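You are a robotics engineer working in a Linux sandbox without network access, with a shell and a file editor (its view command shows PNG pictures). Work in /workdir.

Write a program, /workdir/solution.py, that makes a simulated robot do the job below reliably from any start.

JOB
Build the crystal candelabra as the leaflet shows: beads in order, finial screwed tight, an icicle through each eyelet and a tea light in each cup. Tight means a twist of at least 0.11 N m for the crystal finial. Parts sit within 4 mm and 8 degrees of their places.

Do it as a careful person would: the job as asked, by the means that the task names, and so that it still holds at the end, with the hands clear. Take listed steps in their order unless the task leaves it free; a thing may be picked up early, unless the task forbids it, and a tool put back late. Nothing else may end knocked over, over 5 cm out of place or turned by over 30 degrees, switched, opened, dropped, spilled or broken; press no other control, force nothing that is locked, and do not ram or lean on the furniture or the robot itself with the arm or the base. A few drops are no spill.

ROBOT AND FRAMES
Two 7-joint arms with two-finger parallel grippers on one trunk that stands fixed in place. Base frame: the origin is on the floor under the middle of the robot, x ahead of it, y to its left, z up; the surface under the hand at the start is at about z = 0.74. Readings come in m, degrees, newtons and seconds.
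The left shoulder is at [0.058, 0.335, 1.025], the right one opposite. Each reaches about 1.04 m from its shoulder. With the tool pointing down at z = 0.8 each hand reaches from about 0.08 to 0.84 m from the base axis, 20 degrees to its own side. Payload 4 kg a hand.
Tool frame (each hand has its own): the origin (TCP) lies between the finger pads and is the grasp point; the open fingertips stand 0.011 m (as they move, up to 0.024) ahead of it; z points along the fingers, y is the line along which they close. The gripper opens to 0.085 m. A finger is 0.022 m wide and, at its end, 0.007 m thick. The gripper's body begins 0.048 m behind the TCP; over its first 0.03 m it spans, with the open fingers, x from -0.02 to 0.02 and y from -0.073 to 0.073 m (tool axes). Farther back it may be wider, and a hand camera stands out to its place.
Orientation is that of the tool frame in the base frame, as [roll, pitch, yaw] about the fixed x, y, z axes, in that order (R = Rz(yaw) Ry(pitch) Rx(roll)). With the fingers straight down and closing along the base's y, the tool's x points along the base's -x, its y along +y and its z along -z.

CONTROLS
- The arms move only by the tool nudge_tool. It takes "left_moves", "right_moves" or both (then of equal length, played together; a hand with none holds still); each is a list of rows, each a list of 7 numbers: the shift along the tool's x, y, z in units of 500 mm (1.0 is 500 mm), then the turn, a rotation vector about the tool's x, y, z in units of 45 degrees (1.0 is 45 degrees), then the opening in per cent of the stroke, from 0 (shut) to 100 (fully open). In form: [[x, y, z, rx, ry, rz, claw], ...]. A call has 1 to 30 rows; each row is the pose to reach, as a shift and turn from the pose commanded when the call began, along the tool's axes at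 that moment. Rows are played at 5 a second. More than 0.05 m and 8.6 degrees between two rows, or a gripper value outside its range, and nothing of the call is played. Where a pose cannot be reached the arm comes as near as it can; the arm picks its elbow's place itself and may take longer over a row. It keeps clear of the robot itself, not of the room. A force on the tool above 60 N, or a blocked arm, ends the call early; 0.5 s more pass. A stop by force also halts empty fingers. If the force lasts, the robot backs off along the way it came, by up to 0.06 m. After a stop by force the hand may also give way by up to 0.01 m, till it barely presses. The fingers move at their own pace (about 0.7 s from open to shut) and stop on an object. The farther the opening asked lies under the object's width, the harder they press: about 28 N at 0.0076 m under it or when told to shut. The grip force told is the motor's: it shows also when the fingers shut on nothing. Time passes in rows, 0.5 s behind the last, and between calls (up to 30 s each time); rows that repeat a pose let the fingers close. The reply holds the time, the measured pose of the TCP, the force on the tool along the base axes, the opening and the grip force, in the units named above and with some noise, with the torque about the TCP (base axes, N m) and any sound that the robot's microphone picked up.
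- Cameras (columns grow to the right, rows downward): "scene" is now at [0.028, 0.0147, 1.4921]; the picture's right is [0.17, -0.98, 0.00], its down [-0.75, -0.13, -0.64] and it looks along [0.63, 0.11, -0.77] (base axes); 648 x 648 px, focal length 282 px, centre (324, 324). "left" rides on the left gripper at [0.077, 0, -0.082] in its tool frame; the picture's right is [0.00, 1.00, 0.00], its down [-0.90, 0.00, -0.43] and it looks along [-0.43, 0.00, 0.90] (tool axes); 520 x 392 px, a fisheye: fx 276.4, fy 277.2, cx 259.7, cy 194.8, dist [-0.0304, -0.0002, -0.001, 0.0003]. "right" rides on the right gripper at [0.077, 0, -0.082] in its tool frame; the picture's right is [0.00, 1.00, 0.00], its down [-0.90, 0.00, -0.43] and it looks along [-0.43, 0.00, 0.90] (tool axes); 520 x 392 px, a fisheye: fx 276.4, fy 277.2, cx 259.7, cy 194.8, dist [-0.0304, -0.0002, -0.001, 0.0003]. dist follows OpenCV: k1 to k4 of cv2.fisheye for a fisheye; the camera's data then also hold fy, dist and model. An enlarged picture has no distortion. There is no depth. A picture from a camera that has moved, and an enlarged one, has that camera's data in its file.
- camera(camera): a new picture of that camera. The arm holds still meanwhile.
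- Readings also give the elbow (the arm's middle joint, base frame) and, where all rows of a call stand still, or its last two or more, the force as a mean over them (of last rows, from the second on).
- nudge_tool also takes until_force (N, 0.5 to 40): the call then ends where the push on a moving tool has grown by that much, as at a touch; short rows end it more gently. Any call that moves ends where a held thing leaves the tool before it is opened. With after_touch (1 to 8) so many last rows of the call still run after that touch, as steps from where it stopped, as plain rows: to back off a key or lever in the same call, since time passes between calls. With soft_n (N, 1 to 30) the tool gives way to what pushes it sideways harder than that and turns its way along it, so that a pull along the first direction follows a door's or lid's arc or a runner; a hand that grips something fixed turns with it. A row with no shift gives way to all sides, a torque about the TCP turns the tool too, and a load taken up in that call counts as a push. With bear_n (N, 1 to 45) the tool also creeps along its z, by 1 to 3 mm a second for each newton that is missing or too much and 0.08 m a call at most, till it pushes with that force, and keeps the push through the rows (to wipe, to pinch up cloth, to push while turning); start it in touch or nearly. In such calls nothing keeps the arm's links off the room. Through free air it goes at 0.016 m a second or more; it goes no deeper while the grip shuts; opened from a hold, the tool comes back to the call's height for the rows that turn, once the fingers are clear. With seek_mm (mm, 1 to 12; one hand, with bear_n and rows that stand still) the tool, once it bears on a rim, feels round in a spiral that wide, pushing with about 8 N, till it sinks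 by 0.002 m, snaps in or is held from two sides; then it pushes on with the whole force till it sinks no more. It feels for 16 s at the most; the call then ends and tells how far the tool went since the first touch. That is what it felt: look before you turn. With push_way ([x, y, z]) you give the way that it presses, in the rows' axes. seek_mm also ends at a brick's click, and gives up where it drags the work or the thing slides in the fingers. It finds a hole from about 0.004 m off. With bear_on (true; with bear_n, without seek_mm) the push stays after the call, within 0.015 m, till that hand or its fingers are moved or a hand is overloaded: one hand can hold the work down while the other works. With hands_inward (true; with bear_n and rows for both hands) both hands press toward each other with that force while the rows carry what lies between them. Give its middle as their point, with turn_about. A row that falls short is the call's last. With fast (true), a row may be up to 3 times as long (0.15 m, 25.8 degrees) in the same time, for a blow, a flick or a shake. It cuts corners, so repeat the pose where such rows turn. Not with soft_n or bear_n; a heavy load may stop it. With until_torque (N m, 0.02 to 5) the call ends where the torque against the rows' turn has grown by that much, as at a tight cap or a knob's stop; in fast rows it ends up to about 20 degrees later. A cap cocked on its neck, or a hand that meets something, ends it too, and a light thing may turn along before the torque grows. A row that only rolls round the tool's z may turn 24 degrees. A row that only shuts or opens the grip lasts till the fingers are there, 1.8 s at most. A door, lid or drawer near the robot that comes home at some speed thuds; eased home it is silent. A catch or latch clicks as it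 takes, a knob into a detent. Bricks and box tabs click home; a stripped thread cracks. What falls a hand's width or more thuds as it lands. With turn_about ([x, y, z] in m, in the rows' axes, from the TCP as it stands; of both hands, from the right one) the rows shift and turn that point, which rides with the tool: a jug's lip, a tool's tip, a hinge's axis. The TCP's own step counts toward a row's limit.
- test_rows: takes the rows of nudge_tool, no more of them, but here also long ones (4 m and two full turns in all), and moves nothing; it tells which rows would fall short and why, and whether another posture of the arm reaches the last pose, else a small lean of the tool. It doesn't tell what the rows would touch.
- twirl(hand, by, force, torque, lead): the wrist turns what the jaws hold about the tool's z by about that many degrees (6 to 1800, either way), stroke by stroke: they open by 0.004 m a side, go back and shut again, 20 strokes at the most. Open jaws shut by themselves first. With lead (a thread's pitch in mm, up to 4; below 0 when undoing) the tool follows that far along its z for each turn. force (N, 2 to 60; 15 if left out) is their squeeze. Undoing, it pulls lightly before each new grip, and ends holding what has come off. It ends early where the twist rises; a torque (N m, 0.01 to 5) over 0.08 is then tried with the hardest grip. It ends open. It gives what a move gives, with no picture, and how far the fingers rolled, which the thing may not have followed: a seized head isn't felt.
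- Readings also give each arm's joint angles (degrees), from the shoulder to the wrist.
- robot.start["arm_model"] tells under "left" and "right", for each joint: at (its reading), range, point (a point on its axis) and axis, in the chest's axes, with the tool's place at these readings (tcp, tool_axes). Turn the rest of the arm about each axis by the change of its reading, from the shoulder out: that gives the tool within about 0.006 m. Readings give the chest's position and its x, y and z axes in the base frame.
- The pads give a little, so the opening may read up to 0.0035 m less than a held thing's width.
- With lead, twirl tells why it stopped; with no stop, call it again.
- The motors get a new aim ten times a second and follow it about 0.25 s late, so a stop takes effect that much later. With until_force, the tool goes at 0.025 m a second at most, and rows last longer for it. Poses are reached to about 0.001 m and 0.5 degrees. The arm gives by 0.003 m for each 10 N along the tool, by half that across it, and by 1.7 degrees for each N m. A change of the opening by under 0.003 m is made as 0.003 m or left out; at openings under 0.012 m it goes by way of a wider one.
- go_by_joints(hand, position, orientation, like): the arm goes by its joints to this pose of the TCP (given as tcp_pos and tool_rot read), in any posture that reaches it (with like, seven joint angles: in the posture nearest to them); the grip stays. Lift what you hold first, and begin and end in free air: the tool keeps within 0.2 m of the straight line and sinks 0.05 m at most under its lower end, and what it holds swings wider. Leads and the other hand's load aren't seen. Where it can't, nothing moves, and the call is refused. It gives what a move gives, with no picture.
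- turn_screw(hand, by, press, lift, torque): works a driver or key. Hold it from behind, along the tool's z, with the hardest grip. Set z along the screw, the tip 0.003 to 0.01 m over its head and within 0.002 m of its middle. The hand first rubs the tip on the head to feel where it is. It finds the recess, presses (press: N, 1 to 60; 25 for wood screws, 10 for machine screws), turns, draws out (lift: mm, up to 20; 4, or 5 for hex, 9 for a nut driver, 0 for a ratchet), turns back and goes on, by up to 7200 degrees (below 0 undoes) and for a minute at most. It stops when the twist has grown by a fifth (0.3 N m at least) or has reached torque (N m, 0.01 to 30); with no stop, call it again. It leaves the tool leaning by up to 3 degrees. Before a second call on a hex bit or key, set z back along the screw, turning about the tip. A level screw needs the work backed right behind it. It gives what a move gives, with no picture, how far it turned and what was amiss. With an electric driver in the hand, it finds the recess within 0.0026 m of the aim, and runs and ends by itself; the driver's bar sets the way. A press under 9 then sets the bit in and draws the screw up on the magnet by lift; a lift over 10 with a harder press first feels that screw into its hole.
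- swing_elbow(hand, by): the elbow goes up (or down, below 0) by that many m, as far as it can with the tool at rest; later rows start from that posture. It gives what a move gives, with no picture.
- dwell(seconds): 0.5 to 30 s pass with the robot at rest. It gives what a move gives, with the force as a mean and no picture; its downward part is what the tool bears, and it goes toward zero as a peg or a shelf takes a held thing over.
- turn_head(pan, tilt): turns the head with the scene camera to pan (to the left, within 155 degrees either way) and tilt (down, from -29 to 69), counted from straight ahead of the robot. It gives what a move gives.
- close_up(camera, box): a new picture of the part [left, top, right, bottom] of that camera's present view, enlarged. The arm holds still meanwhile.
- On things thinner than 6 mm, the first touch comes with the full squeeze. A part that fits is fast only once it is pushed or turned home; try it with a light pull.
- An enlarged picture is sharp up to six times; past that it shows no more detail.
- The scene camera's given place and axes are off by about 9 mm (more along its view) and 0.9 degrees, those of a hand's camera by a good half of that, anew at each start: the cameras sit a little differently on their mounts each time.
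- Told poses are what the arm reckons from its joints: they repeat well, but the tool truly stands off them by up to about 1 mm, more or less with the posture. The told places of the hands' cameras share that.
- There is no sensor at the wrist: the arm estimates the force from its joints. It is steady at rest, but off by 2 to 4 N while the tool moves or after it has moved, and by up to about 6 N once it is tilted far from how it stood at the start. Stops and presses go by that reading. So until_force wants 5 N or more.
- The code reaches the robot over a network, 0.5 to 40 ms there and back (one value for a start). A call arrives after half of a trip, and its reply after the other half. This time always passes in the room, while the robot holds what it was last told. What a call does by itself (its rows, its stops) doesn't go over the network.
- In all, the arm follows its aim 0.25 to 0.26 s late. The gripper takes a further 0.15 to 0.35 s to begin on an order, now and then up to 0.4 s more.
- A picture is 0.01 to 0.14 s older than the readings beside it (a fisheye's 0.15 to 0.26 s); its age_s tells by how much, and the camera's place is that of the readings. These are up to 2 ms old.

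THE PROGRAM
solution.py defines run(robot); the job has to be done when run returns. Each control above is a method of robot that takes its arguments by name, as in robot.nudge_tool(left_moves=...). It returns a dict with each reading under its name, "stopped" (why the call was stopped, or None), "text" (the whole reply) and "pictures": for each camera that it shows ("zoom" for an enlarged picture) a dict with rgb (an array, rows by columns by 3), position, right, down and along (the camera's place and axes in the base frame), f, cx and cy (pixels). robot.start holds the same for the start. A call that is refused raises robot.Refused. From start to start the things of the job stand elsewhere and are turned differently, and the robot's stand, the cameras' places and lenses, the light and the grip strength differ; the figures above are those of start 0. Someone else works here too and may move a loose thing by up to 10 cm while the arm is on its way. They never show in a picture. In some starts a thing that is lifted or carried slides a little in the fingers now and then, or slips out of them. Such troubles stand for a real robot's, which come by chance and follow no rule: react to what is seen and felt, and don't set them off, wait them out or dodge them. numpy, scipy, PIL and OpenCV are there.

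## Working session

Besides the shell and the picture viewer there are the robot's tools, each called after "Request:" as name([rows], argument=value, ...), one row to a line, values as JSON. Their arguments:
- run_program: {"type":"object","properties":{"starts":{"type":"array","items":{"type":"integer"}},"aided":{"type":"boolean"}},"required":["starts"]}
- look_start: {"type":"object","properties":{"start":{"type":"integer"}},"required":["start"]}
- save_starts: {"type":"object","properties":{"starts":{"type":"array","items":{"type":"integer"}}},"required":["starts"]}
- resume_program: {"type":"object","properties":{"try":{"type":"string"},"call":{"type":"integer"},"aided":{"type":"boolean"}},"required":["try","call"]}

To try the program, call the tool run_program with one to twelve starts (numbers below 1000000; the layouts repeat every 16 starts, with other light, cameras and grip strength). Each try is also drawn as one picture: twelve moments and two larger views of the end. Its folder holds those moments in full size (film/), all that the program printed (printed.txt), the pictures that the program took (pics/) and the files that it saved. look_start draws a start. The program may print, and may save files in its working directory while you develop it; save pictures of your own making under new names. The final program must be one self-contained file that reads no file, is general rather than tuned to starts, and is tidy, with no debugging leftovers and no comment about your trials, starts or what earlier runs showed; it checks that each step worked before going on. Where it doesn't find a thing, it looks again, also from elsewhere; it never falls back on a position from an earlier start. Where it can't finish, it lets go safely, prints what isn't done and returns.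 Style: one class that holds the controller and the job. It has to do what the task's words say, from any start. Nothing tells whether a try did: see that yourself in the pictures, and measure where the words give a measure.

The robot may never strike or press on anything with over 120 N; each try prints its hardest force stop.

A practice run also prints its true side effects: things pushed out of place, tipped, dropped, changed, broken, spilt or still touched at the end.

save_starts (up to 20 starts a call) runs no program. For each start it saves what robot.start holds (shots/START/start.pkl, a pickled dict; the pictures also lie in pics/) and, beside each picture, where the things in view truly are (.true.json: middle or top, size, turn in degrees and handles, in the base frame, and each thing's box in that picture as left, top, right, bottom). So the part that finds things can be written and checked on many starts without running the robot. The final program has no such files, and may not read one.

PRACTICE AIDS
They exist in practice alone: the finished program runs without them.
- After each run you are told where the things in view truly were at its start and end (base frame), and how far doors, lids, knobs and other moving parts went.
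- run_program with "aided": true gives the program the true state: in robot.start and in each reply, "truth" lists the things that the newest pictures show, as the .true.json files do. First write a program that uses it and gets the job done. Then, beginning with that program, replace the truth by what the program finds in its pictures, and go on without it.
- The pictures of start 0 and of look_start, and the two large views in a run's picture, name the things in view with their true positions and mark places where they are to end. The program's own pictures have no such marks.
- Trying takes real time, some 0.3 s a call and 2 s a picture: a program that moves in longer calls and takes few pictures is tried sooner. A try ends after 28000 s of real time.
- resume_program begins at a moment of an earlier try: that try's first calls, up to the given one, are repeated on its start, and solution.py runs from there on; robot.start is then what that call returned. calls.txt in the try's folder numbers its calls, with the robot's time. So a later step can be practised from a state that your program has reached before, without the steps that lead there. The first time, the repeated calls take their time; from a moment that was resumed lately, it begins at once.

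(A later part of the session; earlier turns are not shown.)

```bash
cd /workdir && cat src/e_control.py
```

```text
# --------------------------------------------------------------------------- job

WALL, BERTHS = -0.54, {"left": 0.44, "right": -0.34}
# Survey stations: the camera's place on the mat (away from the robot, toward the hand's
# own side), the way it faces (degrees toward that side) and the tool's lean.
STATIONS = [(-0.10, 0.20, 50, 12), (-0.03, -0.04, 90, 0), (-0.03, 0.13, 90, 0), (-0.03, 0.28, 90, 5),
            (0.11, 0.28, 180, -8), (0.11, 0.08, 200, -12), (-0.03, 0.22, 270, 10)]
ELSEWHERE = [(0, 0, 0, 0), (-0.06, 0.05, 25, 0), (0.05, 0.03, -25, 0)]


def leaflet_steps():
    """The leaflet's order: each part's place on an earlier part, and the height over it at which they first meet."""
    stem = [("foot", 13), ("bead", 39), ("spacer", 67), ("ball", 77), ("spacer", 115), ("crown", 125), ("bead", 143),
            ("finial", 171)]
    rows = ([(kind, BASE, (0, 0, z), 183 - z) for kind, z in stem]
            + [("icicle", CROWN, (*at, -40), 48) for at in EYELETS]
            + [("cup", CROWN, (*at, 2), 13) for at in SOCKETS])
    rows += [("light", number, (0, 0, 25), 10) for number, row in enumerate(rows, 1) if row[0] == "cup"]
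    return [SimpleNamespace(number=number, kind=kind, host=host, T=pose(np.array(at) * MM), entry=entry * MM)
            for number, (kind, host, at, entry) in enumerate(rows, 1)]


BASE, CROWN, FINIAL = 0, 6, 8
STEPS = leaflet_steps()
RACKS = {"icicle rack": 1, "cup rack": 1}
# The finial's thread: its length and pitch, the twist (N m) at which it is taken as tight,
# and how far the hand pushes down on it so that the base does not turn along.
THREAD, LEAD, TWIST, PRESS = 6 * MM, MM, 0.2, 3 * MM
AWKWARD = 7


class Candelabra:
    """The controller of the two arms and the job that it does with them."""

    def __init__(self, robot):
        self.robot = robot
        self.state = dict(robot.start)
        self.lens = dict(robot.start["pictures"])
        self.opening = {hand: STROKE for hand in SIDE}
        self.mount = {}
        self.parked = set()
        self.held = None
        self.mat = None
        self.scenery, self.built, self.loose = [], {}, []
        self.surveys = 0
        self.offered = {}
        self.tried = []
        self.screwed, self.tight = 0, False

    # ---- controls

    def call(self, name, **arguments):
        reply = getattr(self.robot, name)(**arguments)
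        self.state.update(reply)
        return reply

    def tool(self, hand):
        R = Rotation.from_euler("xyz", self.state[hand + "_tool_rot"], degrees=True).as_matrix()
        return pose(self.state[hand + "_tcp_pos"], R)

    def width(self, hand):
        return round(float(np.clip(self.state[hand + "_grip_width"], 0, STROKE)), 3)

    def play(self, hand, poses, **options):
        """Runs the hand through poses; tells why it stopped early, if it did."""
        while poses:
            origin, rows = inverse(self.tool(hand)), []
            for T in poses[:28]:
                row = origin @ T
                rows.append([*(row[:3, 3] / 0.5).tolist(), *(np.degrees(turn_vector(row[:3, :3])) / 45).tolist(),
                             100 * self.opening[hand] / STROKE])
            stopped = self.call("nudge_tool", **{hand + "_moves": rows}, **options)["stopped"]
            if stopped:
                return stopped
            poses = poses[28:]
            if poses and not self.is_at(hand, T, 8 * MM, 1.4):
                return "fell short"
        return None

    def is_at(self, hand, T, distance, degrees):
        off = inverse(T) @ self.tool(hand)
        return np.linalg.norm(off[:3, 3]) < distance and np.degrees(np.linalg.norm(turn_vector(off[:3, :3]))) < degrees

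    def move(self, hand, goal, row=0.02, **options):
        """A straight move that has to arrive."""
        stopped = self.play(hand, glide(self.tool(hand), goal, row) + [goal] * 2, **options)
        if stopped or not self.is_at(hand, goal, 4 * MM, 2):
            raise Trouble(f"the {hand} hand did not arrive ({stopped})")

    def roll(self, hand, degrees, push):
        """Pushes the hand on along its fingers and then rolls it about them."""
        turns = [0, *np.linspace(0, degrees, max(3, abs(degrees) // 15) + 1), degrees]
        rows = [[0, 0, push / 0.5, 0, 0, float(part) / 45, 100 * self.opening[hand] / STROKE] for part in turns]
        if stopped := self.call("nudge_tool", **{hand + "_moves": rows})["stopped"]:
            raise Trouble(f"the {hand} hand did not turn ({stopped})")

    def set_opening(self, hand, width):
        self.opening[hand] = float(np.clip(width, 0, STROKE))
        self.play(hand, [self.tool(hand)] * 3)

    # ---- room to move

    def parts(self):
        return list(self.built.values())

    def things(self):
        return self.scenery + self.parts() + self.loose

    def wall_gap(self, points):
        return apply(inverse(self.mat), points)[..., 1] - WALL

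    def berth(self, hand):
        return np.array([shoulder(hand)[0] + 0.42, apply(self.mat, [0, BERTHS[hand], 0])[1], 1.05])

    def obstacles(self, hand, things=None):
        """Points on the things and round the berth of the other hand."""
        other = self.berth(OTHER[hand])
        return np.vstack([cloud_of(self.things() if things is None else things),
                          box_surface(other - [0.11, 0.11, 0.03], other + [0.11, 0.11, 0.4], 0.025)], dtype=np.float32)

    def body(self, hand):
        """The hand with what it holds, as boxes in the tool frame."""
        boxes = hand_boxes(max(self.width(hand), round(self.opening[hand], 3)))
        if self.held is None or self.held.hand != hand:
            return boxes
        cloud = apply(self.held.grip, shape(self.held.kind).cloud)
        return np.concatenate([boxes, [[cloud.min(0), cloud.max(0)]]])

    def room(self, T, boxes, cloud, enough=0.04):
        """The least gap between boxes on the tool and the things, the table or the wall."""
        corners = apply(T, box_corners(boxes))
        floor = (corners[:, 2] - floor_under(corners, self.mat)).min()
        return min(floor, self.wall_gap(corners).min() - 0.01, gap_to(T, boxes, cloud, enough))

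    def wrist_follows(self, hand, path):
        """Whether the last joint stays in its range along a path from where the hand is."""
        joint = np.unwrap(posture(hand, np.array([self.tool(hand), *path])).joints[6], period=360)
        joint += 360 * round((self.state[hand + "_joint angles"][6] - joint[0]) / 360)
        return abs(joint[-1]) < 168 and np.abs(joint).max() < max(172, abs(joint[0]) + 12)

    def raised(self, hand, T, height):
        """A pose above T, drawn to or from the shoulder as far as the arm needs."""
        above = shifted(T, UP * max(0.0, height - T[2, 3]))
        inward = unit((shoulder(hand) - T[:3, 3]) * [1, 1, 0])
        options = np.array([shifted(above, inward * d) for d in either_way(0.2, 0.01)])
        return options[np.argmax(np.minimum(ease(hand, options), min(1.0, ease(hand, T))))]

    def route(self, hand, goal, margin=0.02):
        """The lowest clear path to a pose that the arm can follow."""
        start, boxes, cloud = self.tool(hand), self.body(hand), self.obstacles(hand)
        ends = [(T[:3, 3], self.room(T, boxes, cloud)) for T in (start, goal)]
        limit = min(0.0, ease(hand, start), ease(hand, goal)) - 3
        shortest = wrap(tilt_and_yaw(goal[:3, :3])[1] - tilt_and_yaw(start[:3, :3])[1])
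        best = (-margin / 2, None)
        for back, height, level in product((0, 0.07), [0, *np.arange(0.84, 1.13, 0.04)], (False, True)):
            if 0 < height < min(start[2, 3], goal[2, 3]):
                continue
            outer = [T @ pose((0, 0, -back)) for T in (start, goal)]
            tops = [pose(T[:3, 3], tool_turn(tilt_and_yaw(T[:3, :3])[1])) if level else T for T in outer]
            corners = [start, outer[0], *(self.raised(hand, T, height) for T in tops), outer[1], goal]
            for wind in (shortest, shortest - 360 * np.sign(shortest)):
                legs = [(a, b, wind if i == 2 else None) for i, (a, b) in enumerate(zip(corners, corners[1:]))
                        if i == 2 or not np.allclose(a, b)]
                fine = [T for a, b, w in legs for T in glide(a, b, 0.012, w)]
                if ease(hand, np.array(fine)).min() < limit or not self.wrist_follows(hand, fine):
                    continue
                spare = 0.0
                for T in fine:
                    needed = min(margin, *(gap - MM + 0.1 * np.linalg.norm(T[:3, 3] - p) for p, gap in ends))
                    spare = min(spare, self.room(T, boxes, cloud, margin) - needed)
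                    if spare <= best[0]:
                        break
                else:
                    best = (spare, [T for a, b, w in legs for T in [*glide(a, b, 0.035, w), b]])
                    if spare > -2 * MM:
                        return best[1]
        if best[1] is None:
            raise Trouble(f"no clear way for the {hand} hand")
        return best[1]

    def travel(self, hand, goal):
        """Takes the hand to a pose round everything that is known, and lets it settle."""
        self.parked.discard(hand)
        path = self.route(hand, goal) + [goal] * 2
        while path:
            self.mind_elbow(hand)
            count = 8 if self.wall_gap(self.state[hand + "_elbow"]) < 0.2 else 22
            count += 5 * (len(path) <= count + 5)
            part, path = path[:count], path[count:]
            stopped = self.play(hand, part)
            if stopped or not self.is_at(hand, part[-1], 8 * MM, 3):
                raise Trouble(f"the {hand} hand did not arrive ({stopped})")

    def mind_elbow(self, hand):
        """In free air, brings a strayed elbow back up and away from the wall."""
        T, elbow = self.tool(hand), np.array(self.state[hand + "_elbow"])
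        wanted = posture(hand, T)
        strayed = (np.linalg.norm(elbow - wanted.elbow) > 0.08
                   or self.wall_gap(elbow) < min(0.11, self.wall_gap(wanted.elbow) - 0.025))
        if (strayed and wanted.ahead > 0.02 and abs(wanted.joints[6] - self.state[hand + "_joint angles"][6]) < 60
                and abs(wanted.joints[6]) < 170 and self.room(T, self.body(hand), self.obstacles(hand)) > 0.035):
            with suppress(self.robot.Refused):
                self.call("go_by_joints", hand=hand, position=self.state[hand + "_tcp_pos"],
                          orientation=self.state[hand + "_tool_rot"], like=[float(joint) for joint in wanted.joints])

    def park(self, hand):
        """Takes a hand out of the other's way."""
        if hand not in self.parked:
            options = np.array([pose(self.berth(hand), tool_turn(azimuth)) for azimuth in range(0, 360, 15)])
            joint = np.clip(self.state[hand + "_joint angles"][6], -110, 110)
            self.travel(hand, options[np.argmin(np.abs(posture(hand, options).joints[6] - joint))])
            self.parked.add(hand)

    # ---- cameras

    def view_of(self, camera, picture):
        return SimpleNamespace(rgb=picture["rgb"], f=picture["f"], centre=np.array([picture["cx"], picture["cy"]]) - 0.5,
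                               T=told_pose(picture) @ self.mount.get(camera, np.eye(4)), blurred={}, held=[],
                               hands=[(self.tool(hand), self.width(hand)) for hand in SIDE])

    def zoom(self, camera, box):
        reply = self.call("close_up", camera=camera, box=[int(round(side)) for side in box])
        return self.view_of(camera, reply["pictures"]["zoom"])

    def eye(self, hand, T):
        return T @ CAMERA @ self.mount.get(hand, np.eye(4))

    def look(self, hand, point, radius):
        """An enlarged picture of the space within radius of a point."""
        local = apply(inverse(self.eye(hand, self.tool(hand))), point)
        centre = fisheye_pixels(self.lens[hand], local)
        half = np.clip(self.lens[hand]["f"] * radius / np.linalg.norm(local), 44, 180)
        centre = np.clip(centre, half, np.array(self.lens[hand]["rgb"].shape[1::-1]) - half)
        return self.zoom(hand, [*(centre - half), *(centre + half)])

    def in_hand(self, T):
        return [] if self.held is None else [thing(self.held.kind, T @ self.held.grip)]

    def look_twice(self, hand, T, point, radius, hiders):
        """Pictures of a level ring round a point from the two best places near T."""
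        probes = np.array([point + radius * about_z(yaw)[:, 0] for yaw in range(0, 360, 30)])
        boxes, cloud, places = self.body(hand), self.obstacles(hand), []
        needed = min(0.012, self.room(T, boxes, cloud) - 2 * MM)
        for shift in product(either_way(0.054, 0.018), either_way(0.054, 0.018), (0, 0.025)):
            V = shifted(T, shift)
            eye = self.eye(hand, V)
            pixels = fisheye_pixels(self.lens[hand], apply(inverse(eye), probes))
            seen = ((pixels > 25) & (pixels < np.array(self.lens[hand]["rgb"].shape[1::-1]) - 25)).all(1)
            seen &= ~behind_hands(probes, eye[:3, 3], [(V, self.width(hand))], 3 * MM)
            seen &= ~behind_things(probes, eye[:3, 3], hiders + self.in_hand(V))
            if ease(hand, V) > -1:
                places.append((seen.mean() - 2 * np.linalg.norm(shift), V, eye[:3, 3] - point))
        chosen = []
        for _ in range(2):
            places.sort(key=lambda place: -place[0] - sum(min(angle(place[2], way), 16) / 25 for *_, way in chosen))
            chosen += islice((place for place in places if self.room(place[1], boxes, cloud) > needed), 1)
        views = []
        for _, V, _ in chosen[::-1]:
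            self.travel(hand, V)
            views.append(self.look(hand, point, radius + 0.022))
        return views

    # ---- survey

    def find_mat(self):
        for pan, tilt in [(None, None), (0, 55), (20, 55), (-20, 55), (0, 40)]:
            if pan is not None:
                self.call("turn_head", pan=pan, tilt=tilt)
            self.mat = mat_in(self.view_of("scene", self.call("camera", camera="scene")["pictures"]["scene"]))
            if self.mat is not None:
                return
        raise Trouble("the mat was not found")

    def station(self, hand, away, aside, azimuth, lean):
        """A tool pose that holds the camera high over a place of the mat, or as near as is easy."""
        side, cloud = SIDE[hand], self.obstacles(hand)
        for change, inward in product(either_way(30, 15), either_way(0.24, 0.02)):
            R = tool_turn(heading(self.mat) + side * azimuth + change, lean)
            T = pose(apply(self.mat, [away - inward, side * aside, 0.39]) - R @ CAMERA[:3, 3], R)
            if (ease(hand, T) > 2 and abs(posture(hand, T).joints[6]) < 145
                    and self.room(T, self.body(hand), cloud) > 0.03):
                return T
        return None

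    def scan(self, hand):
        """Pictures of the table from the hand's stations; the first scan also calibrates its camera."""
        self.park(OTHER[hand])
        self.opening[hand] = STROKE
        views, wide, spots = [], [], np.zeros((0, 3))
        for place in np.add(STATIONS, ELSEWHERE[self.surveys % len(ELSEWHERE)]):
            T = self.station(hand, *place)
            if T is None:
                continue
            self.travel(hand, T)
            if hand not in self.mount:
                wide.append(self.call("camera", camera=hand)["pictures"][hand])
            eye = self.eye(hand, T)
            for column, row in product((140, 260, 380), (65, 185)):
                ray = eye[:3, :3] @ fisheye_rays(self.lens[hand], np.array([[column, row]]))[0]
                spot = apply(inverse(self.mat), eye[:3, 3] + ray * (MAT_TOP - eye[2, 3]) / ray[2])
                if -0.24 < spot[0] < 0.42 and -0.68 < spot[1] < 0.68:
                    views.append(self.zoom(hand, [column - 65, row - 65, column + 65, row + 65]))
        if wide:
            mount, spots = mounting_error(wide)
            if len(spots) < 100:
                raise Trouble(f"the {hand} camera could not be calibrated")
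            self.mount[hand] = mount
            for view in views:
                view.T = view.T @ mount
        return views, spots

    def survey(self):
        """Finds everything on the table anew."""
        if self.mat is None:
            self.find_mat()
        views, spots = zip(*(self.scan(hand) for hand in sorted(SIDE, key=self.parked.__contains__)))
        self.surveys += 1
        self.make_out(sum(views, []), np.vstack(spots))

    def make_out(self, views, spots):
        self.mat = fit(thing("mat", self.mat), views, (), 12 * MM, 1.5 * MM,
                       leeway([0.02, 0.02, 1e-5], [0.001, 0.001, 5])).T
        leaflet = [item for item in self.scenery if item.kind == "leaflet"] or leaflet_in(spots, self.mat, views)
        layers = edge_layers(views, self.mat)
        racks = {item.kind: item for item in search(views, layers, self.mat, RACKS, leaflet)}
        self.scenery = leaflet + list(racks.values())
        bases = [stood_up(guess).T for guess in guesses(layers, self.mat, "base", 0)[:4]]
        known = self.built.setdefault(BASE, thing("base", self.mat))
        self.find_candelabra([known.T, *bases], views)
        if len(racks) < len(RACKS):
            raise Trouble("not found: " + ", ".join(RACKS.keys() - racks))
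        wanted = Counter(step.kind for step in self.steps_left())
        self.loose = icicles_in(racks["icicle rack"], views)
        wanted["icicle"] = max(0, wanted["icicle"] - len(self.loose))
        self.loose += search(views, layers, self.mat, wanted, self.things())

    def find_candelabra(self, bases, views):
        """Fits the base from the best of some poses, and then the crown, which has a little play on the rod."""
        self.refit(BASE, [pose([*T[:2, 3], MAT_TOP], T[:3, :3]) for T in bases], views)
        if CROWN in self.built:
            self.refit(CROWN, [self.built[CROWN].T @ pose(R=about_z(yaw)) for yaw in (0, -5, 5)], views)

    def refit(self, number, poses, views):
        part, fits = self.built[number], []
        before = part.T
        for T in poses:
            self.follow(number, squared(T, before))
            fits.append(fit(part, best_views(views, part, 5), without(self.parts(), part), 3 * MM, 0.6 * MM, UPRIGHT))
        best = max(fits, key=lambda found: found.score)
        self.follow(number, best.T if best.score > 0.35 else before)
        if best.score <= 0.35:
            raise Trouble(f"the {part.kind} was not found")

    def follow(self, number, T):
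        """Notes that a built part, with all that it carries, is at T."""
        change, carried = T @ inverse(self.built[number].T), {number}
        for step in STEPS:
            if step.host in carried:
                carried.add(step.number)
        for other in carried & self.built.keys():
            self.built[other].T = change @ self.built[other].T

    def steps_left(self):
        return [step for step in STEPS if step.number not in self.built]

    def missing(self):
        """How many of each kind are still needed and were not found."""
        return Counter(step.kind for step in self.steps_left()) - Counter(item.kind for item in self.loose)
```

```bash
cd /workdir && cat src/f_job.py
```

```text
    # ---- planning

    def effort(self, hand, tools, kind, floor):
        """The strain of tool poses, more where they failed before, infinite under a floor or the other hand's berth."""
        lowest = (tools[..., 2, :3] @ box_corners(padded_hand(girth(kind))[:2]).T).min(-1) + tools[..., 2, 3]
        aside = SIDE[hand] * (tools[..., 1, 3] - self.berth(OTHER[hand])[1])
        wrist = aside - SIDE[hand] * 0.4 * tools[..., 1, 2]
        again = sum(np.linalg.norm((tools - T) * [1, 1, 1, 15], axis=(-2, -1)) < 0.7 for T in self.tried)
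        return strain(hand, tools, (lowest > floor + MM) & (aside > 0.23) & (wrist > 0.18)) + again

    def clear(self, path, width, cloud):
        return all(self.room(T, padded_hand(width), cloud, 2 * MM) > MM for T in path)

    def passes(self, hand, T, rise, width, opening, cloud):
        """Whether the open hand gets to a grip and away again."""
        lifted, back = way_out(T, rise)
        return (self.clear([T], width, cloud) and self.clear([T, back], width + opening, cloud)
                and self.clear(glide(T, lifted, 0.012) + glide(lifted, back, 0.015), width + opening, cloud)
                and ease(hand, np.array([lifted, back])).min() > 0)

    def plan(self, item, goals, entry=0.0, hands=SIDE, things=None, gape=GAPE):
        """The cheapest hand, grip and tool poses that take a part to one of the goals, or None."""
        kind, width, rise = item.kind, girth(item.kind), rise_of(item)
        others = without(self.things() if things is None else things, item)
        options = [grip for grip in grips(kind)
                   if kind != "finial" or not entry or grip.pitch == 0 and abs(grip.T[0, 3]) < MM]
        ends = [item.T, upturned(item)] if kind in EITHER_END else [item.T]
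        starts = np.concatenate([spins(kind, T, 15 if gape == GAPE else 4) for T in ends])
        frames, drops = np.array([grip.T for grip in options])[:, None], [max(0, entry - grip.free) for grip in options]
        picks, places = starts @ frames, goals @ frames
        places[..., 2, 3] += np.array(drops)[:, None]
        own = np.array([grip.cost + (drop / 0.035) ** 2 for grip, drop in zip(options, drops)])
        movable = cloud_of([other for other in others if other.kind in BANDS and not among(other, self.parts())])
        floor = floor_under(cloud_of([item])[1:], self.mat).min()
        best = SimpleNamespace(cost=np.inf)
        for hand in hands:
            cloud = self.obstacles(hand, others)
            turning = np.linalg.norm(picks[..., :3, :3] - self.tool(hand)[:3, :3], axis=(-2, -1))
            pick_costs = self.effort(hand, picks, kind, floor) + turning * (0.6 if len(hands) == 1 else 0.05)
            place_costs = self.effort(hand, places, kind, MAT_TOP) + 0.3 * (hand in self.parked)
            bounds, tried = own + pick_costs.min(1) + place_costs.min(1), Counter()

            def crowding(T):
                return 1.5 * (1 - gap_to(T, padded_hand(width + gape), movable, 7 * MM) / (7 * MM))

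            def at_pick(T):
                if not self.passes(hand, T, rise, width, gape, cloud):
                    return np.inf
                part = shape(kind).cloud
                box, carried = np.array([[part.min(0), part.max(0)]]), way_out(T, rise)[1] @ inverse(T) @ item.T
                return crowding(T) if gap_to(carried, box, cloud, 3 * MM) > 2 * MM else np.inf

            def at_place(T):
                above = shifted(T, UP * max(0.02, entry - drops[i] + 0.012))
                fits = (self.passes(hand, T, 0.02, width, RELEASE, cloud) and ease(hand, above) > 0
                        and self.clear(glide(T, above, 0.015), width, cloud))
                return crowding(T) if fits else np.inf

            for i in np.argsort(bounds):
                if bounds[i] >= best.cost - 0.1:
                    break
                tried[options[i].pitch, options[i].lift] += 1
                if tried[options[i].pitch, options[i].lift] > 2:
                    continue
                pick, cost = cheapest(picks[i], own[i] + pick_costs[i], at_pick, best.cost - place_costs[i].min())
                if pick is not None:
                    twist = np.abs(posture(hand, places[i]).joints[6] - posture(hand, pick).joints[6]) / 400
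                    place, cost = cheapest(places[i], cost + place_costs[i] + twist, at_place, best.cost)
                    if place is not None:
                        best = SimpleNamespace(cost=cost, hand=hand, grip=options[i], gape=gape, pick=pick, place=place,
                                               drop=drops[i])
        return best if best.cost < np.inf else None

    def final_plan(self, item, others):
        """A plan that takes a part to its place, among others and what will be built by then."""
        parts = dict(self.built)
        for step in self.steps_left():
            seat = parts[step.host].T @ step.T
            if step.kind == item.kind:
                return self.plan(item, spins(item.kind, seat), step.entry, things=[*parts.values(), *others])
            parts[step.number] = thing(step.kind, seat)
        return None

    def free_spots(self, item):
        """Roomy places on the mat that the hand on a part's side can reach, the best first."""
        grid = apply(self.mat, list(product(np.arange(-0.135, 0.136, 0.015), np.arange(-0.345, 0.346, 0.015), [0])))
        hand = "left" if apply(inverse(self.mat), middle(item))[1] > 0.05 else "right"
        reach = np.array([[pose(spot + UP * 0.1, tool_turn(azimuth)) for azimuth in (0, 180)] for spot in grid])
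        gap = cKDTree(cloud_of(without(self.things(), item))[:, :2]).query(grid[:, :2])[0] - shape(item.kind).radius
        worth = np.minimum(gap, 0.05) - 0.03 * np.linalg.norm(grid - middle(item), axis=1)
        usable = (gap > 0.008) & (self.effort(hand, reach, item.kind, MAT_TOP).min(1) < 1.5)
        while usable.any():
            spot = grid[usable][np.argmax(worth[usable])]
            usable &= np.linalg.norm(grid - spot, axis=1) > 0.05
            yield spot

    def standing(self, item):
        """Goals that stand a part up on the mat where it can be taken to its place."""
        others = without(self.scenery + self.loose, item)
        plans = ((spot, self.final_plan(thing(item.kind, pose(spot)), others)) for spot in self.free_spots(item))
        spots = (spot for spot, plan in plans if plan is not None and plan.cost < AWKWARD)
        return np.array([T for spot in islice(spots, 4) for T in spins(item.kind, pose(spot))])

    def lying(self, item, upright):
        """Goals that lay a part down on the mat as it lies now, turned so that it can be taken to upright goals."""
        others, goals = without(self.things(), item), []
        for spot, yaw in product(islice(self.free_spots(item), 4), range(0, 360, 45)):
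            laid = thing(item.kind, shifted(template(item.kind, round(tilt_of(item)), yaw)[0], spot))
            plan = self.plan(laid, upright, things=others)
            if plan is not None and plan.cost < AWKWARD:
                goals += list(spins(item.kind, laid.T)[::12])
            if len(goals) > 6:
                break
        return np.array(goals)

    # ---- handling

    def measure(self, item, views):
        """Where a loose part is seen to be, close to where it was."""
        others = around_of(item, self.things())
        upright = item.kind == "icicle" and tilt_of(item) < 10
        seen = fit(item, views, others, 3 * MM, stiffness=UPRIGHT if upright else leeway(5 * MM, 10))
        if item.kind in ROUND and (seen.score < 0.5 or angle(seen.T[:3, 2], item.T[:3, 2]) > 6):
            seen = find_axis(seen, views, others)
        if seen.score < 0.36:
            raise Trouble(f"the {item.kind} is not where it was")
        return stood_up(seen) if tilt_of(seen) < 7 and item.kind != "crown" else seen

    def take(self, item, goals, entry, plan):
        """Picks a part up for one of the goals; gives the final plan, or None if a close look spoils it."""
        hand, kind, rise = plan.hand, item.kind, rise_of(item)
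        self.park(OTHER[hand])
        self.opening[hand] = girth(kind) + plan.gape
        views = self.look_twice(hand, way_out(plan.pick, rise)[1], middle(item), shape(kind).radius,
                                around_of(item, self.things()))
        seen = self.measure(item, views)
        item.T = settled(seen, self.mat).T
        plan = self.plan(item, goals, entry, [hand], gape=plan.gape)
        if plan is None:
            return None
        self.tried += [plan.pick, plan.place]
        lifted, back = way_out(plan.pick, rise)
        self.travel(hand, back)
        self.move(hand, shifted(plan.pick, UP * 0.02) if rise > 0.02 else lifted, until_force=9)
        again = fit(seen, [self.look(hand, middle(item), shape(kind).radius + 0.012)], around_of(item, self.things()),
                    stiffness=leeway([3 * MM, 3 * MM, 0.1 * MM], [0.1, 0.1, 3]))
        slip = (middle(again) - middle(seen)) * [1, 1, 0]
        if again.score < 0.3 or np.linalg.norm(slip) > 4 * MM:
            raise Trouble(f"the {kind} is not where it was")
        self.move(hand, shifted(plan.pick, slip), 0.004, until_force=9)
        self.set_opening(hand, girth(kind) - SQUEEZE)
        if not -3.5 * MM < self.width(hand) - girth(kind) < 3.5 * MM:
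            raise Trouble(f"the {kind} is not between the fingers")
        if (plan.pick @ inverse(plan.grip.T))[:3, 2] @ again.T[:3, 2] < 0:
            again.T = upturned(again)
        self.loose = without(self.loose, item)
        self.held = SimpleNamespace(kind=kind, hand=hand, grip=centred(kind, inverse(self.tool(hand)) @ again.T),
                                    source=self.tool(hand), rise=rise)
        lifted, back = way_out(self.tool(hand), rise)
        self.carry([*glide(self.tool(hand), lifted, 0.01), *glide(lifted, back, 0.02)])
        return plan

    def carry(self, poses, **options):
        """Moves the held part; tells whether it met something on the way."""
        hand = self.held.hand
        stopped = self.play(hand, poses, **options)
        if self.width(hand) < girth(self.held.kind) - 4 * MM:
            raise Trouble(f"the {self.held.kind} slipped out")
        return stopped

    def check_grip(self):
        """Measures how the held part sits in the fingers."""
        hand, T = self.held.hand, self.tool(self.held.hand)
        item, = self.in_hand(T)
        views = [self.look(hand, middle(item), shape(item.kind).radius + 0.012)]
        seen = fit(item, views, stiffness=leeway(MM, [1, 4, 1], T[:3, :3]))
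        slid = fit(item, views, (), 4 * MM, stiffness=leeway([4 * MM, MM, 5 * MM], [1, 15, 1], T[:3, :3]))
        if slid.score > seen.score + 0.08:
            seen = slid
        if seen.score < 0.4:
            raise Trouble(f"the {item.kind} is not seen in the fingers")
        self.held.grip = inverse(T) @ seen.T

    def aim(self, seat):
        """The tool pose that puts the held part at a seat with the least turn."""
        hand, kind = self.held.hand, self.held.kind
        part = self.tool(hand) @ self.held.grip
        R = squared(seat, part)[:3, :3] if kind == "crown" else swing(part[:3, 2], seat[:3, 2]) @ part[:3, :3]
        goal = pose(seat[:3, 3], R) @ inverse(self.held.grip)
        if self.room(goal, hand_boxes(girth(kind)), self.obstacles(hand), MM) < -2.5 * MM:
            raise Trouble(f"the {kind} has slid too far in the fingers")
        return goal

    def lower(self, goal, start):
        """Lowers the held part from a height over its goal, slowly at both ends; gives the height that is left."""
        hand = self.held.hand
        heights = [start]
        while heights[-1] > -MM:
            heights.append(heights[-1] - (1.5 if heights[-1] > start - 0.012 or heights[-1] < 0.008 else 4.5) * MM)
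        for part in (heights[:2] + heights[1:2], heights[2:]):
            if self.carry([shifted(goal, UP * max(height, -MM)) for height in part], until_force=6):
                break
        return self.tool(hand)[2, 3] - goal[2, 3]

    def let_go(self):
        """Opens the fingers a little and draws the hand back; gives the part that it held."""
        hand = self.held.hand
        item, = self.in_hand(self.tool(hand))
        self.set_opening(hand, girth(item.kind) + RELEASE)
        self.held = None
        self.withdraw(hand)
        return item

    def withdraw(self, hand):
        lifted, back = way_out(self.tool(hand), 0.02)
        self.play(hand, [*glide(self.tool(hand), lifted, 0.007), *glide(lifted, back, 0.02)])

    def set_down(self, plan):
        """Puts the held part on the mat."""
        hand = self.held.hand
        self.travel(hand, way_out(plan.place, 0.02)[1])
        self.move(hand, shifted(plan.place, UP * 0.02), until_force=9)
        self.check_grip()
        goal = self.aim(plan.place @ inverse(plan.grip.T))
        if self.lower(goal, 0.012) > 5 * MM:
            raise Trouble(f"the spot for the {self.held.kind} is not free")
        self.loose.append(settled(self.let_go(), self.mat))
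        del self.tried[-2:]

    def move_to(self, item, goals):
        """Moves a part to one of some goals on the mat, if need be with the fingers barely open."""
        for gape in (GAPE, NARROW) if len(goals) else ():
            plan = self.plan(item, goals, gape=gape)
            if plan := plan and self.take(item, goals, 0.0, plan):
                self.set_down(plan)
                return True
        return False

    def shift(self, item):
        """Moves a part to a free spot, upright if that can be done; tells whether it could be moved at all."""
        upright = self.standing(item) if item.kind != "icicle" else []
        return len(upright) and (self.move_to(item, upright)
                                 or tilt_of(item) > 40 and self.move_to(item, self.lying(item, upright)))

    def make_way(self, item):
        """Moves a part that cannot be taken as it is needed, or else what lies next to it."""
        beside = sorted(around_of(item, self.loose), key=lambda other: np.linalg.norm(middle(other) - middle(item)))
        if not any(self.shift(other) for other in [item, *beside]):
            raise Trouble(f"the {item.kind} cannot be reached")

    def fetch(self, step):
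        """Picks up a part for a step."""
        goals = spins(step.kind, self.built[step.host].T @ step.T)
        for attempt in range(6):
            parts = [item for item in self.loose if item.kind == step.kind]
            if not parts:
                raise Trouble(f"no {step.kind} was found")
            plans = [(item, self.plan(item, goals, step.entry)) for item in parts]
            plans = sorted((pair for pair in plans if pair[1]), key=lambda pair: pair[1].cost)
            if not plans:
                self.make_way(parts[0])
            elif attempt or plans[0][1].cost < AWKWARD or not self.shift(plans[0][0]):
                if plan := self.take(plans[0][0], goals, step.entry, plans[0][1]):
                    return plan
        raise Trouble(f"no {step.kind} could be picked up")

    def find_seat(self, step, T):
        """Looks from near T at the place where the held part goes in."""
        host = self.built[step.host]
        mouth, radius = apply(host.T @ step.T, UP * step.entry), 0.022 if step.kind == "light" else 0.009
        others = without(self.parts(), host)
        views = self.look_twice(self.held.hand, T, mouth, radius, others)
        for view in views:
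            view.held = self.in_hand(view.hands[list(SIDE).index(self.held.hand)][0])
        seen = fit(host, views, others, 3 * MM, stiffness=leeway(4 * MM, 0.01), near=(mouth, radius + 0.02))
        if seen.score < 0.35:
            raise Trouble(f"the place of the {step.kind} is not where it was")
        self.follow(step.host, seen.T)
        return seen.T @ step.T

    def insert(self, step, plan):
        """Brings the held part to its seat and lets go of it."""
        hand, start = plan.hand, step.entry - plan.drop + 5 * MM
        above = shifted(plan.place, UP * (start + 7 * MM))
        for aside in (0, 0, 1.5 * MM, -1.5 * MM):
            seat = shifted(self.find_seat(step, above), UP * plan.drop + unit(np.cross(above[:3, 1], UP)) * aside)
            self.travel(hand, shifted(self.aim(seat), UP * start))
            self.check_grip()
            goal = self.aim(seat)
            self.offered[step.number] = (hand, way_out(goal, 0.02)[1])
            if self.lower(goal, start) < 2.5 * MM + THREAD * (step.number == FINIAL):
                self.let_go()
                return
            above = shifted(goal, UP * (start + 7 * MM))
            self.carry(glide(self.tool(hand), above, 0.01))
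        raise Trouble(f"the {step.kind} does not go in")

    def confirm(self, step):
        """Looks whether a step's part sits in its place, and counts it to the candelabra only if it does."""
        hand, T = self.offered[step.number]
        self.park(OTHER[hand])
        due = self.built[step.number] = thing(step.kind, self.built[step.host].T @ step.T)
        if step.number == FINIAL and not self.tight:
            due.T = shifted(due.T, UP * max(0.0, THREAD - LEAD * self.screwed / 360))
        others = without(self.parts(), due)
        try:
            views = self.look_twice(hand, T, middle(due), shape(step.kind).width, others)
        finally:
            del self.built[step.number]
        seen = fit(due, views, others, 3 * MM, stiffness=leeway(3 * MM, 5))
        off = (middle(seen) - middle(due)) / [3.5 * MM, 3.5 * MM, 6 * MM]
        if seen.score > 0.38 and np.linalg.norm(off) < 1 and tilt_of(seen) < 7:
            self.built[step.number] = stood_up(seen) if step.kind in ("crown", "cup") else due
        return step.number in self.built

    def stroke(self, hand, T, degrees):
        """Grips the finial at T, turns it while bearing on it, and lets go; gives the twist that it put up."""
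        self.move(hand, T)
        self.set_opening(hand, girth("finial") - 1.5 * SQUEEZE)
        if abs(self.width(hand) - girth("finial")) > 4 * MM:
            raise Trouble("the finial is not between the fingers")
        self.roll(hand, degrees, PRESS)
        loaded = self.state[hand + "_torque"][2]
        self.set_opening(hand, girth("finial") + RELEASE)
        self.screwed += degrees
        return loaded - self.state[hand + "_torque"][2]

    def screw_tight(self):
        """Runs the finial down in long strokes and goes on in short ones until its twist is enough."""
        hand, step = self.offered[FINIAL][0], STEPS[FINIAL - 1]
        self.park(OTHER[hand])
        top = apply(self.built[BASE].T @ step.T, UP * (THREAD + BANDS["finial"][3] * MM + fingertip(girth("finial"))))
        options = np.array([pose(top, tool_turn(azimuth)) for azimuth in range(0, 360, 5)])
        first = options[np.argmin(np.abs(posture(hand, options).joints[6]))] @ pose(R=about_z(-67.5))

        def at(rolled):
            return first @ pose((0, 0, min(THREAD, LEAD * self.screwed / 360)), about_z(rolled))

        self.opening[hand] = girth("finial") + GAPE
        self.travel(hand, shifted(at(0), UP * 0.06))
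        self.move(hand, at(0), 0.01, until_force=9)
        rolled, last = 0, self.screwed + 9 * 360
        while not self.tight and self.screwed < last:
            degrees = 135 if self.screwed + 135 <= 360 * THREAD / LEAD - 45 else 15
            self.tight = self.stroke(hand, at(rolled), degrees) > TWIST
            back = (rolled + degrees) * (rolled + degrees >= 135)
            self.roll(hand, -back, -PRESS)
            rolled += degrees - back
        self.withdraw(hand)
        self.offered[FINIAL] = (hand, self.tool(hand))
        views = self.look_twice(hand, self.tool(hand), middle(self.built[CROWN]), shape("crown").width, [])
        self.find_candelabra([self.built[BASE].T @ pose(R=about_z(yaw)) for yaw in range(0, -45, -7)], views)
        if not (self.tight and self.confirm(step)):
            self.tight = False
            raise Trouble("the finial does not come tight")

    def clear_round_base(self):
        """Moves away the parts that could not be taken from under the crown."""
        for item in list(self.loose):
            near = np.linalg.norm(middle(item) - self.built[BASE].T[:3, 3]) < 0.17
            if near and item.kind != "crown" and self.final_plan(item, self.scenery) is None:
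                self.shift(item)

    def build(self, step):
        """Does a step, unless its part turns out to be in place from an earlier attempt."""
        if step.number in self.offered and self.missing()[step.kind] and self.confirm(step):
            return
        if step.number == CROWN:
            self.clear_round_base()
        self.insert(step, self.fetch(step))
        if step.number == FINIAL:
            self.screwed = 0
        if not self.confirm(step):
            raise Trouble(f"the {step.kind} is not in its place")
        self.tried = []

    def free_hands(self):
        """Puts back what is still held, and draws the open hands away from whatever they were at."""
        held = self.held
        if held is not None and self.width(held.hand) > girth(held.kind) - 4 * MM:
            lifted, back = way_out(held.source, held.rise)
            if not self.is_at(held.hand, held.source, held.rise, 5):
                self.travel(held.hand, back)
            self.play(held.hand, glide(self.tool(held.hand), lifted, 0.01) + glide(lifted, held.source, 0.003), until_force=6)
            self.loose.append(self.let_go())
        self.held = None
        for hand in SIDE.keys() - self.parked:
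            if self.tool(hand)[2, 3] < 1.0:
                self.set_opening(hand, max(self.opening[hand], self.width(hand) + RELEASE))
                self.withdraw(hand)

    def recover(self):
        """Frees the hands and looks at everything anew, also from elsewhere while parts are missing."""
        self.free_hands()
        for _ in ELSEWHERE:
            self.survey()
            if not self.missing() - Counter(step.kind for step in self.steps_left() if step.number in self.offered):
                break

    def run(self):
        sure, troubles = False, Counter()
        while (self.steps_left() or not self.tight) and troubles[len(self.built)] < 6 and sum(troubles.values()) < 20:
            try:
                if not sure:
                    self.recover()
                sure = True
                if FINIAL in self.built and not self.tight:
                    self.screw_tight()
                else:
                    self.build(self.steps_left()[0])
            except (Trouble, self.robot.Refused) as trouble:
                print("Looking again:", trouble)
                sure = False
                troubles[len(self.built)] += 1
        for action in (self.free_hands, lambda: self.park("left"), lambda: self.park("right")):
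            with suppress(Trouble, self.robot.Refused):
                action()
        undone = [step.kind for step in self.steps_left()] + ["tightening the finial"] * (not self.tight)
        print("Not done: " + ", ".join(undone) if undone else "The candelabra is built.")
```

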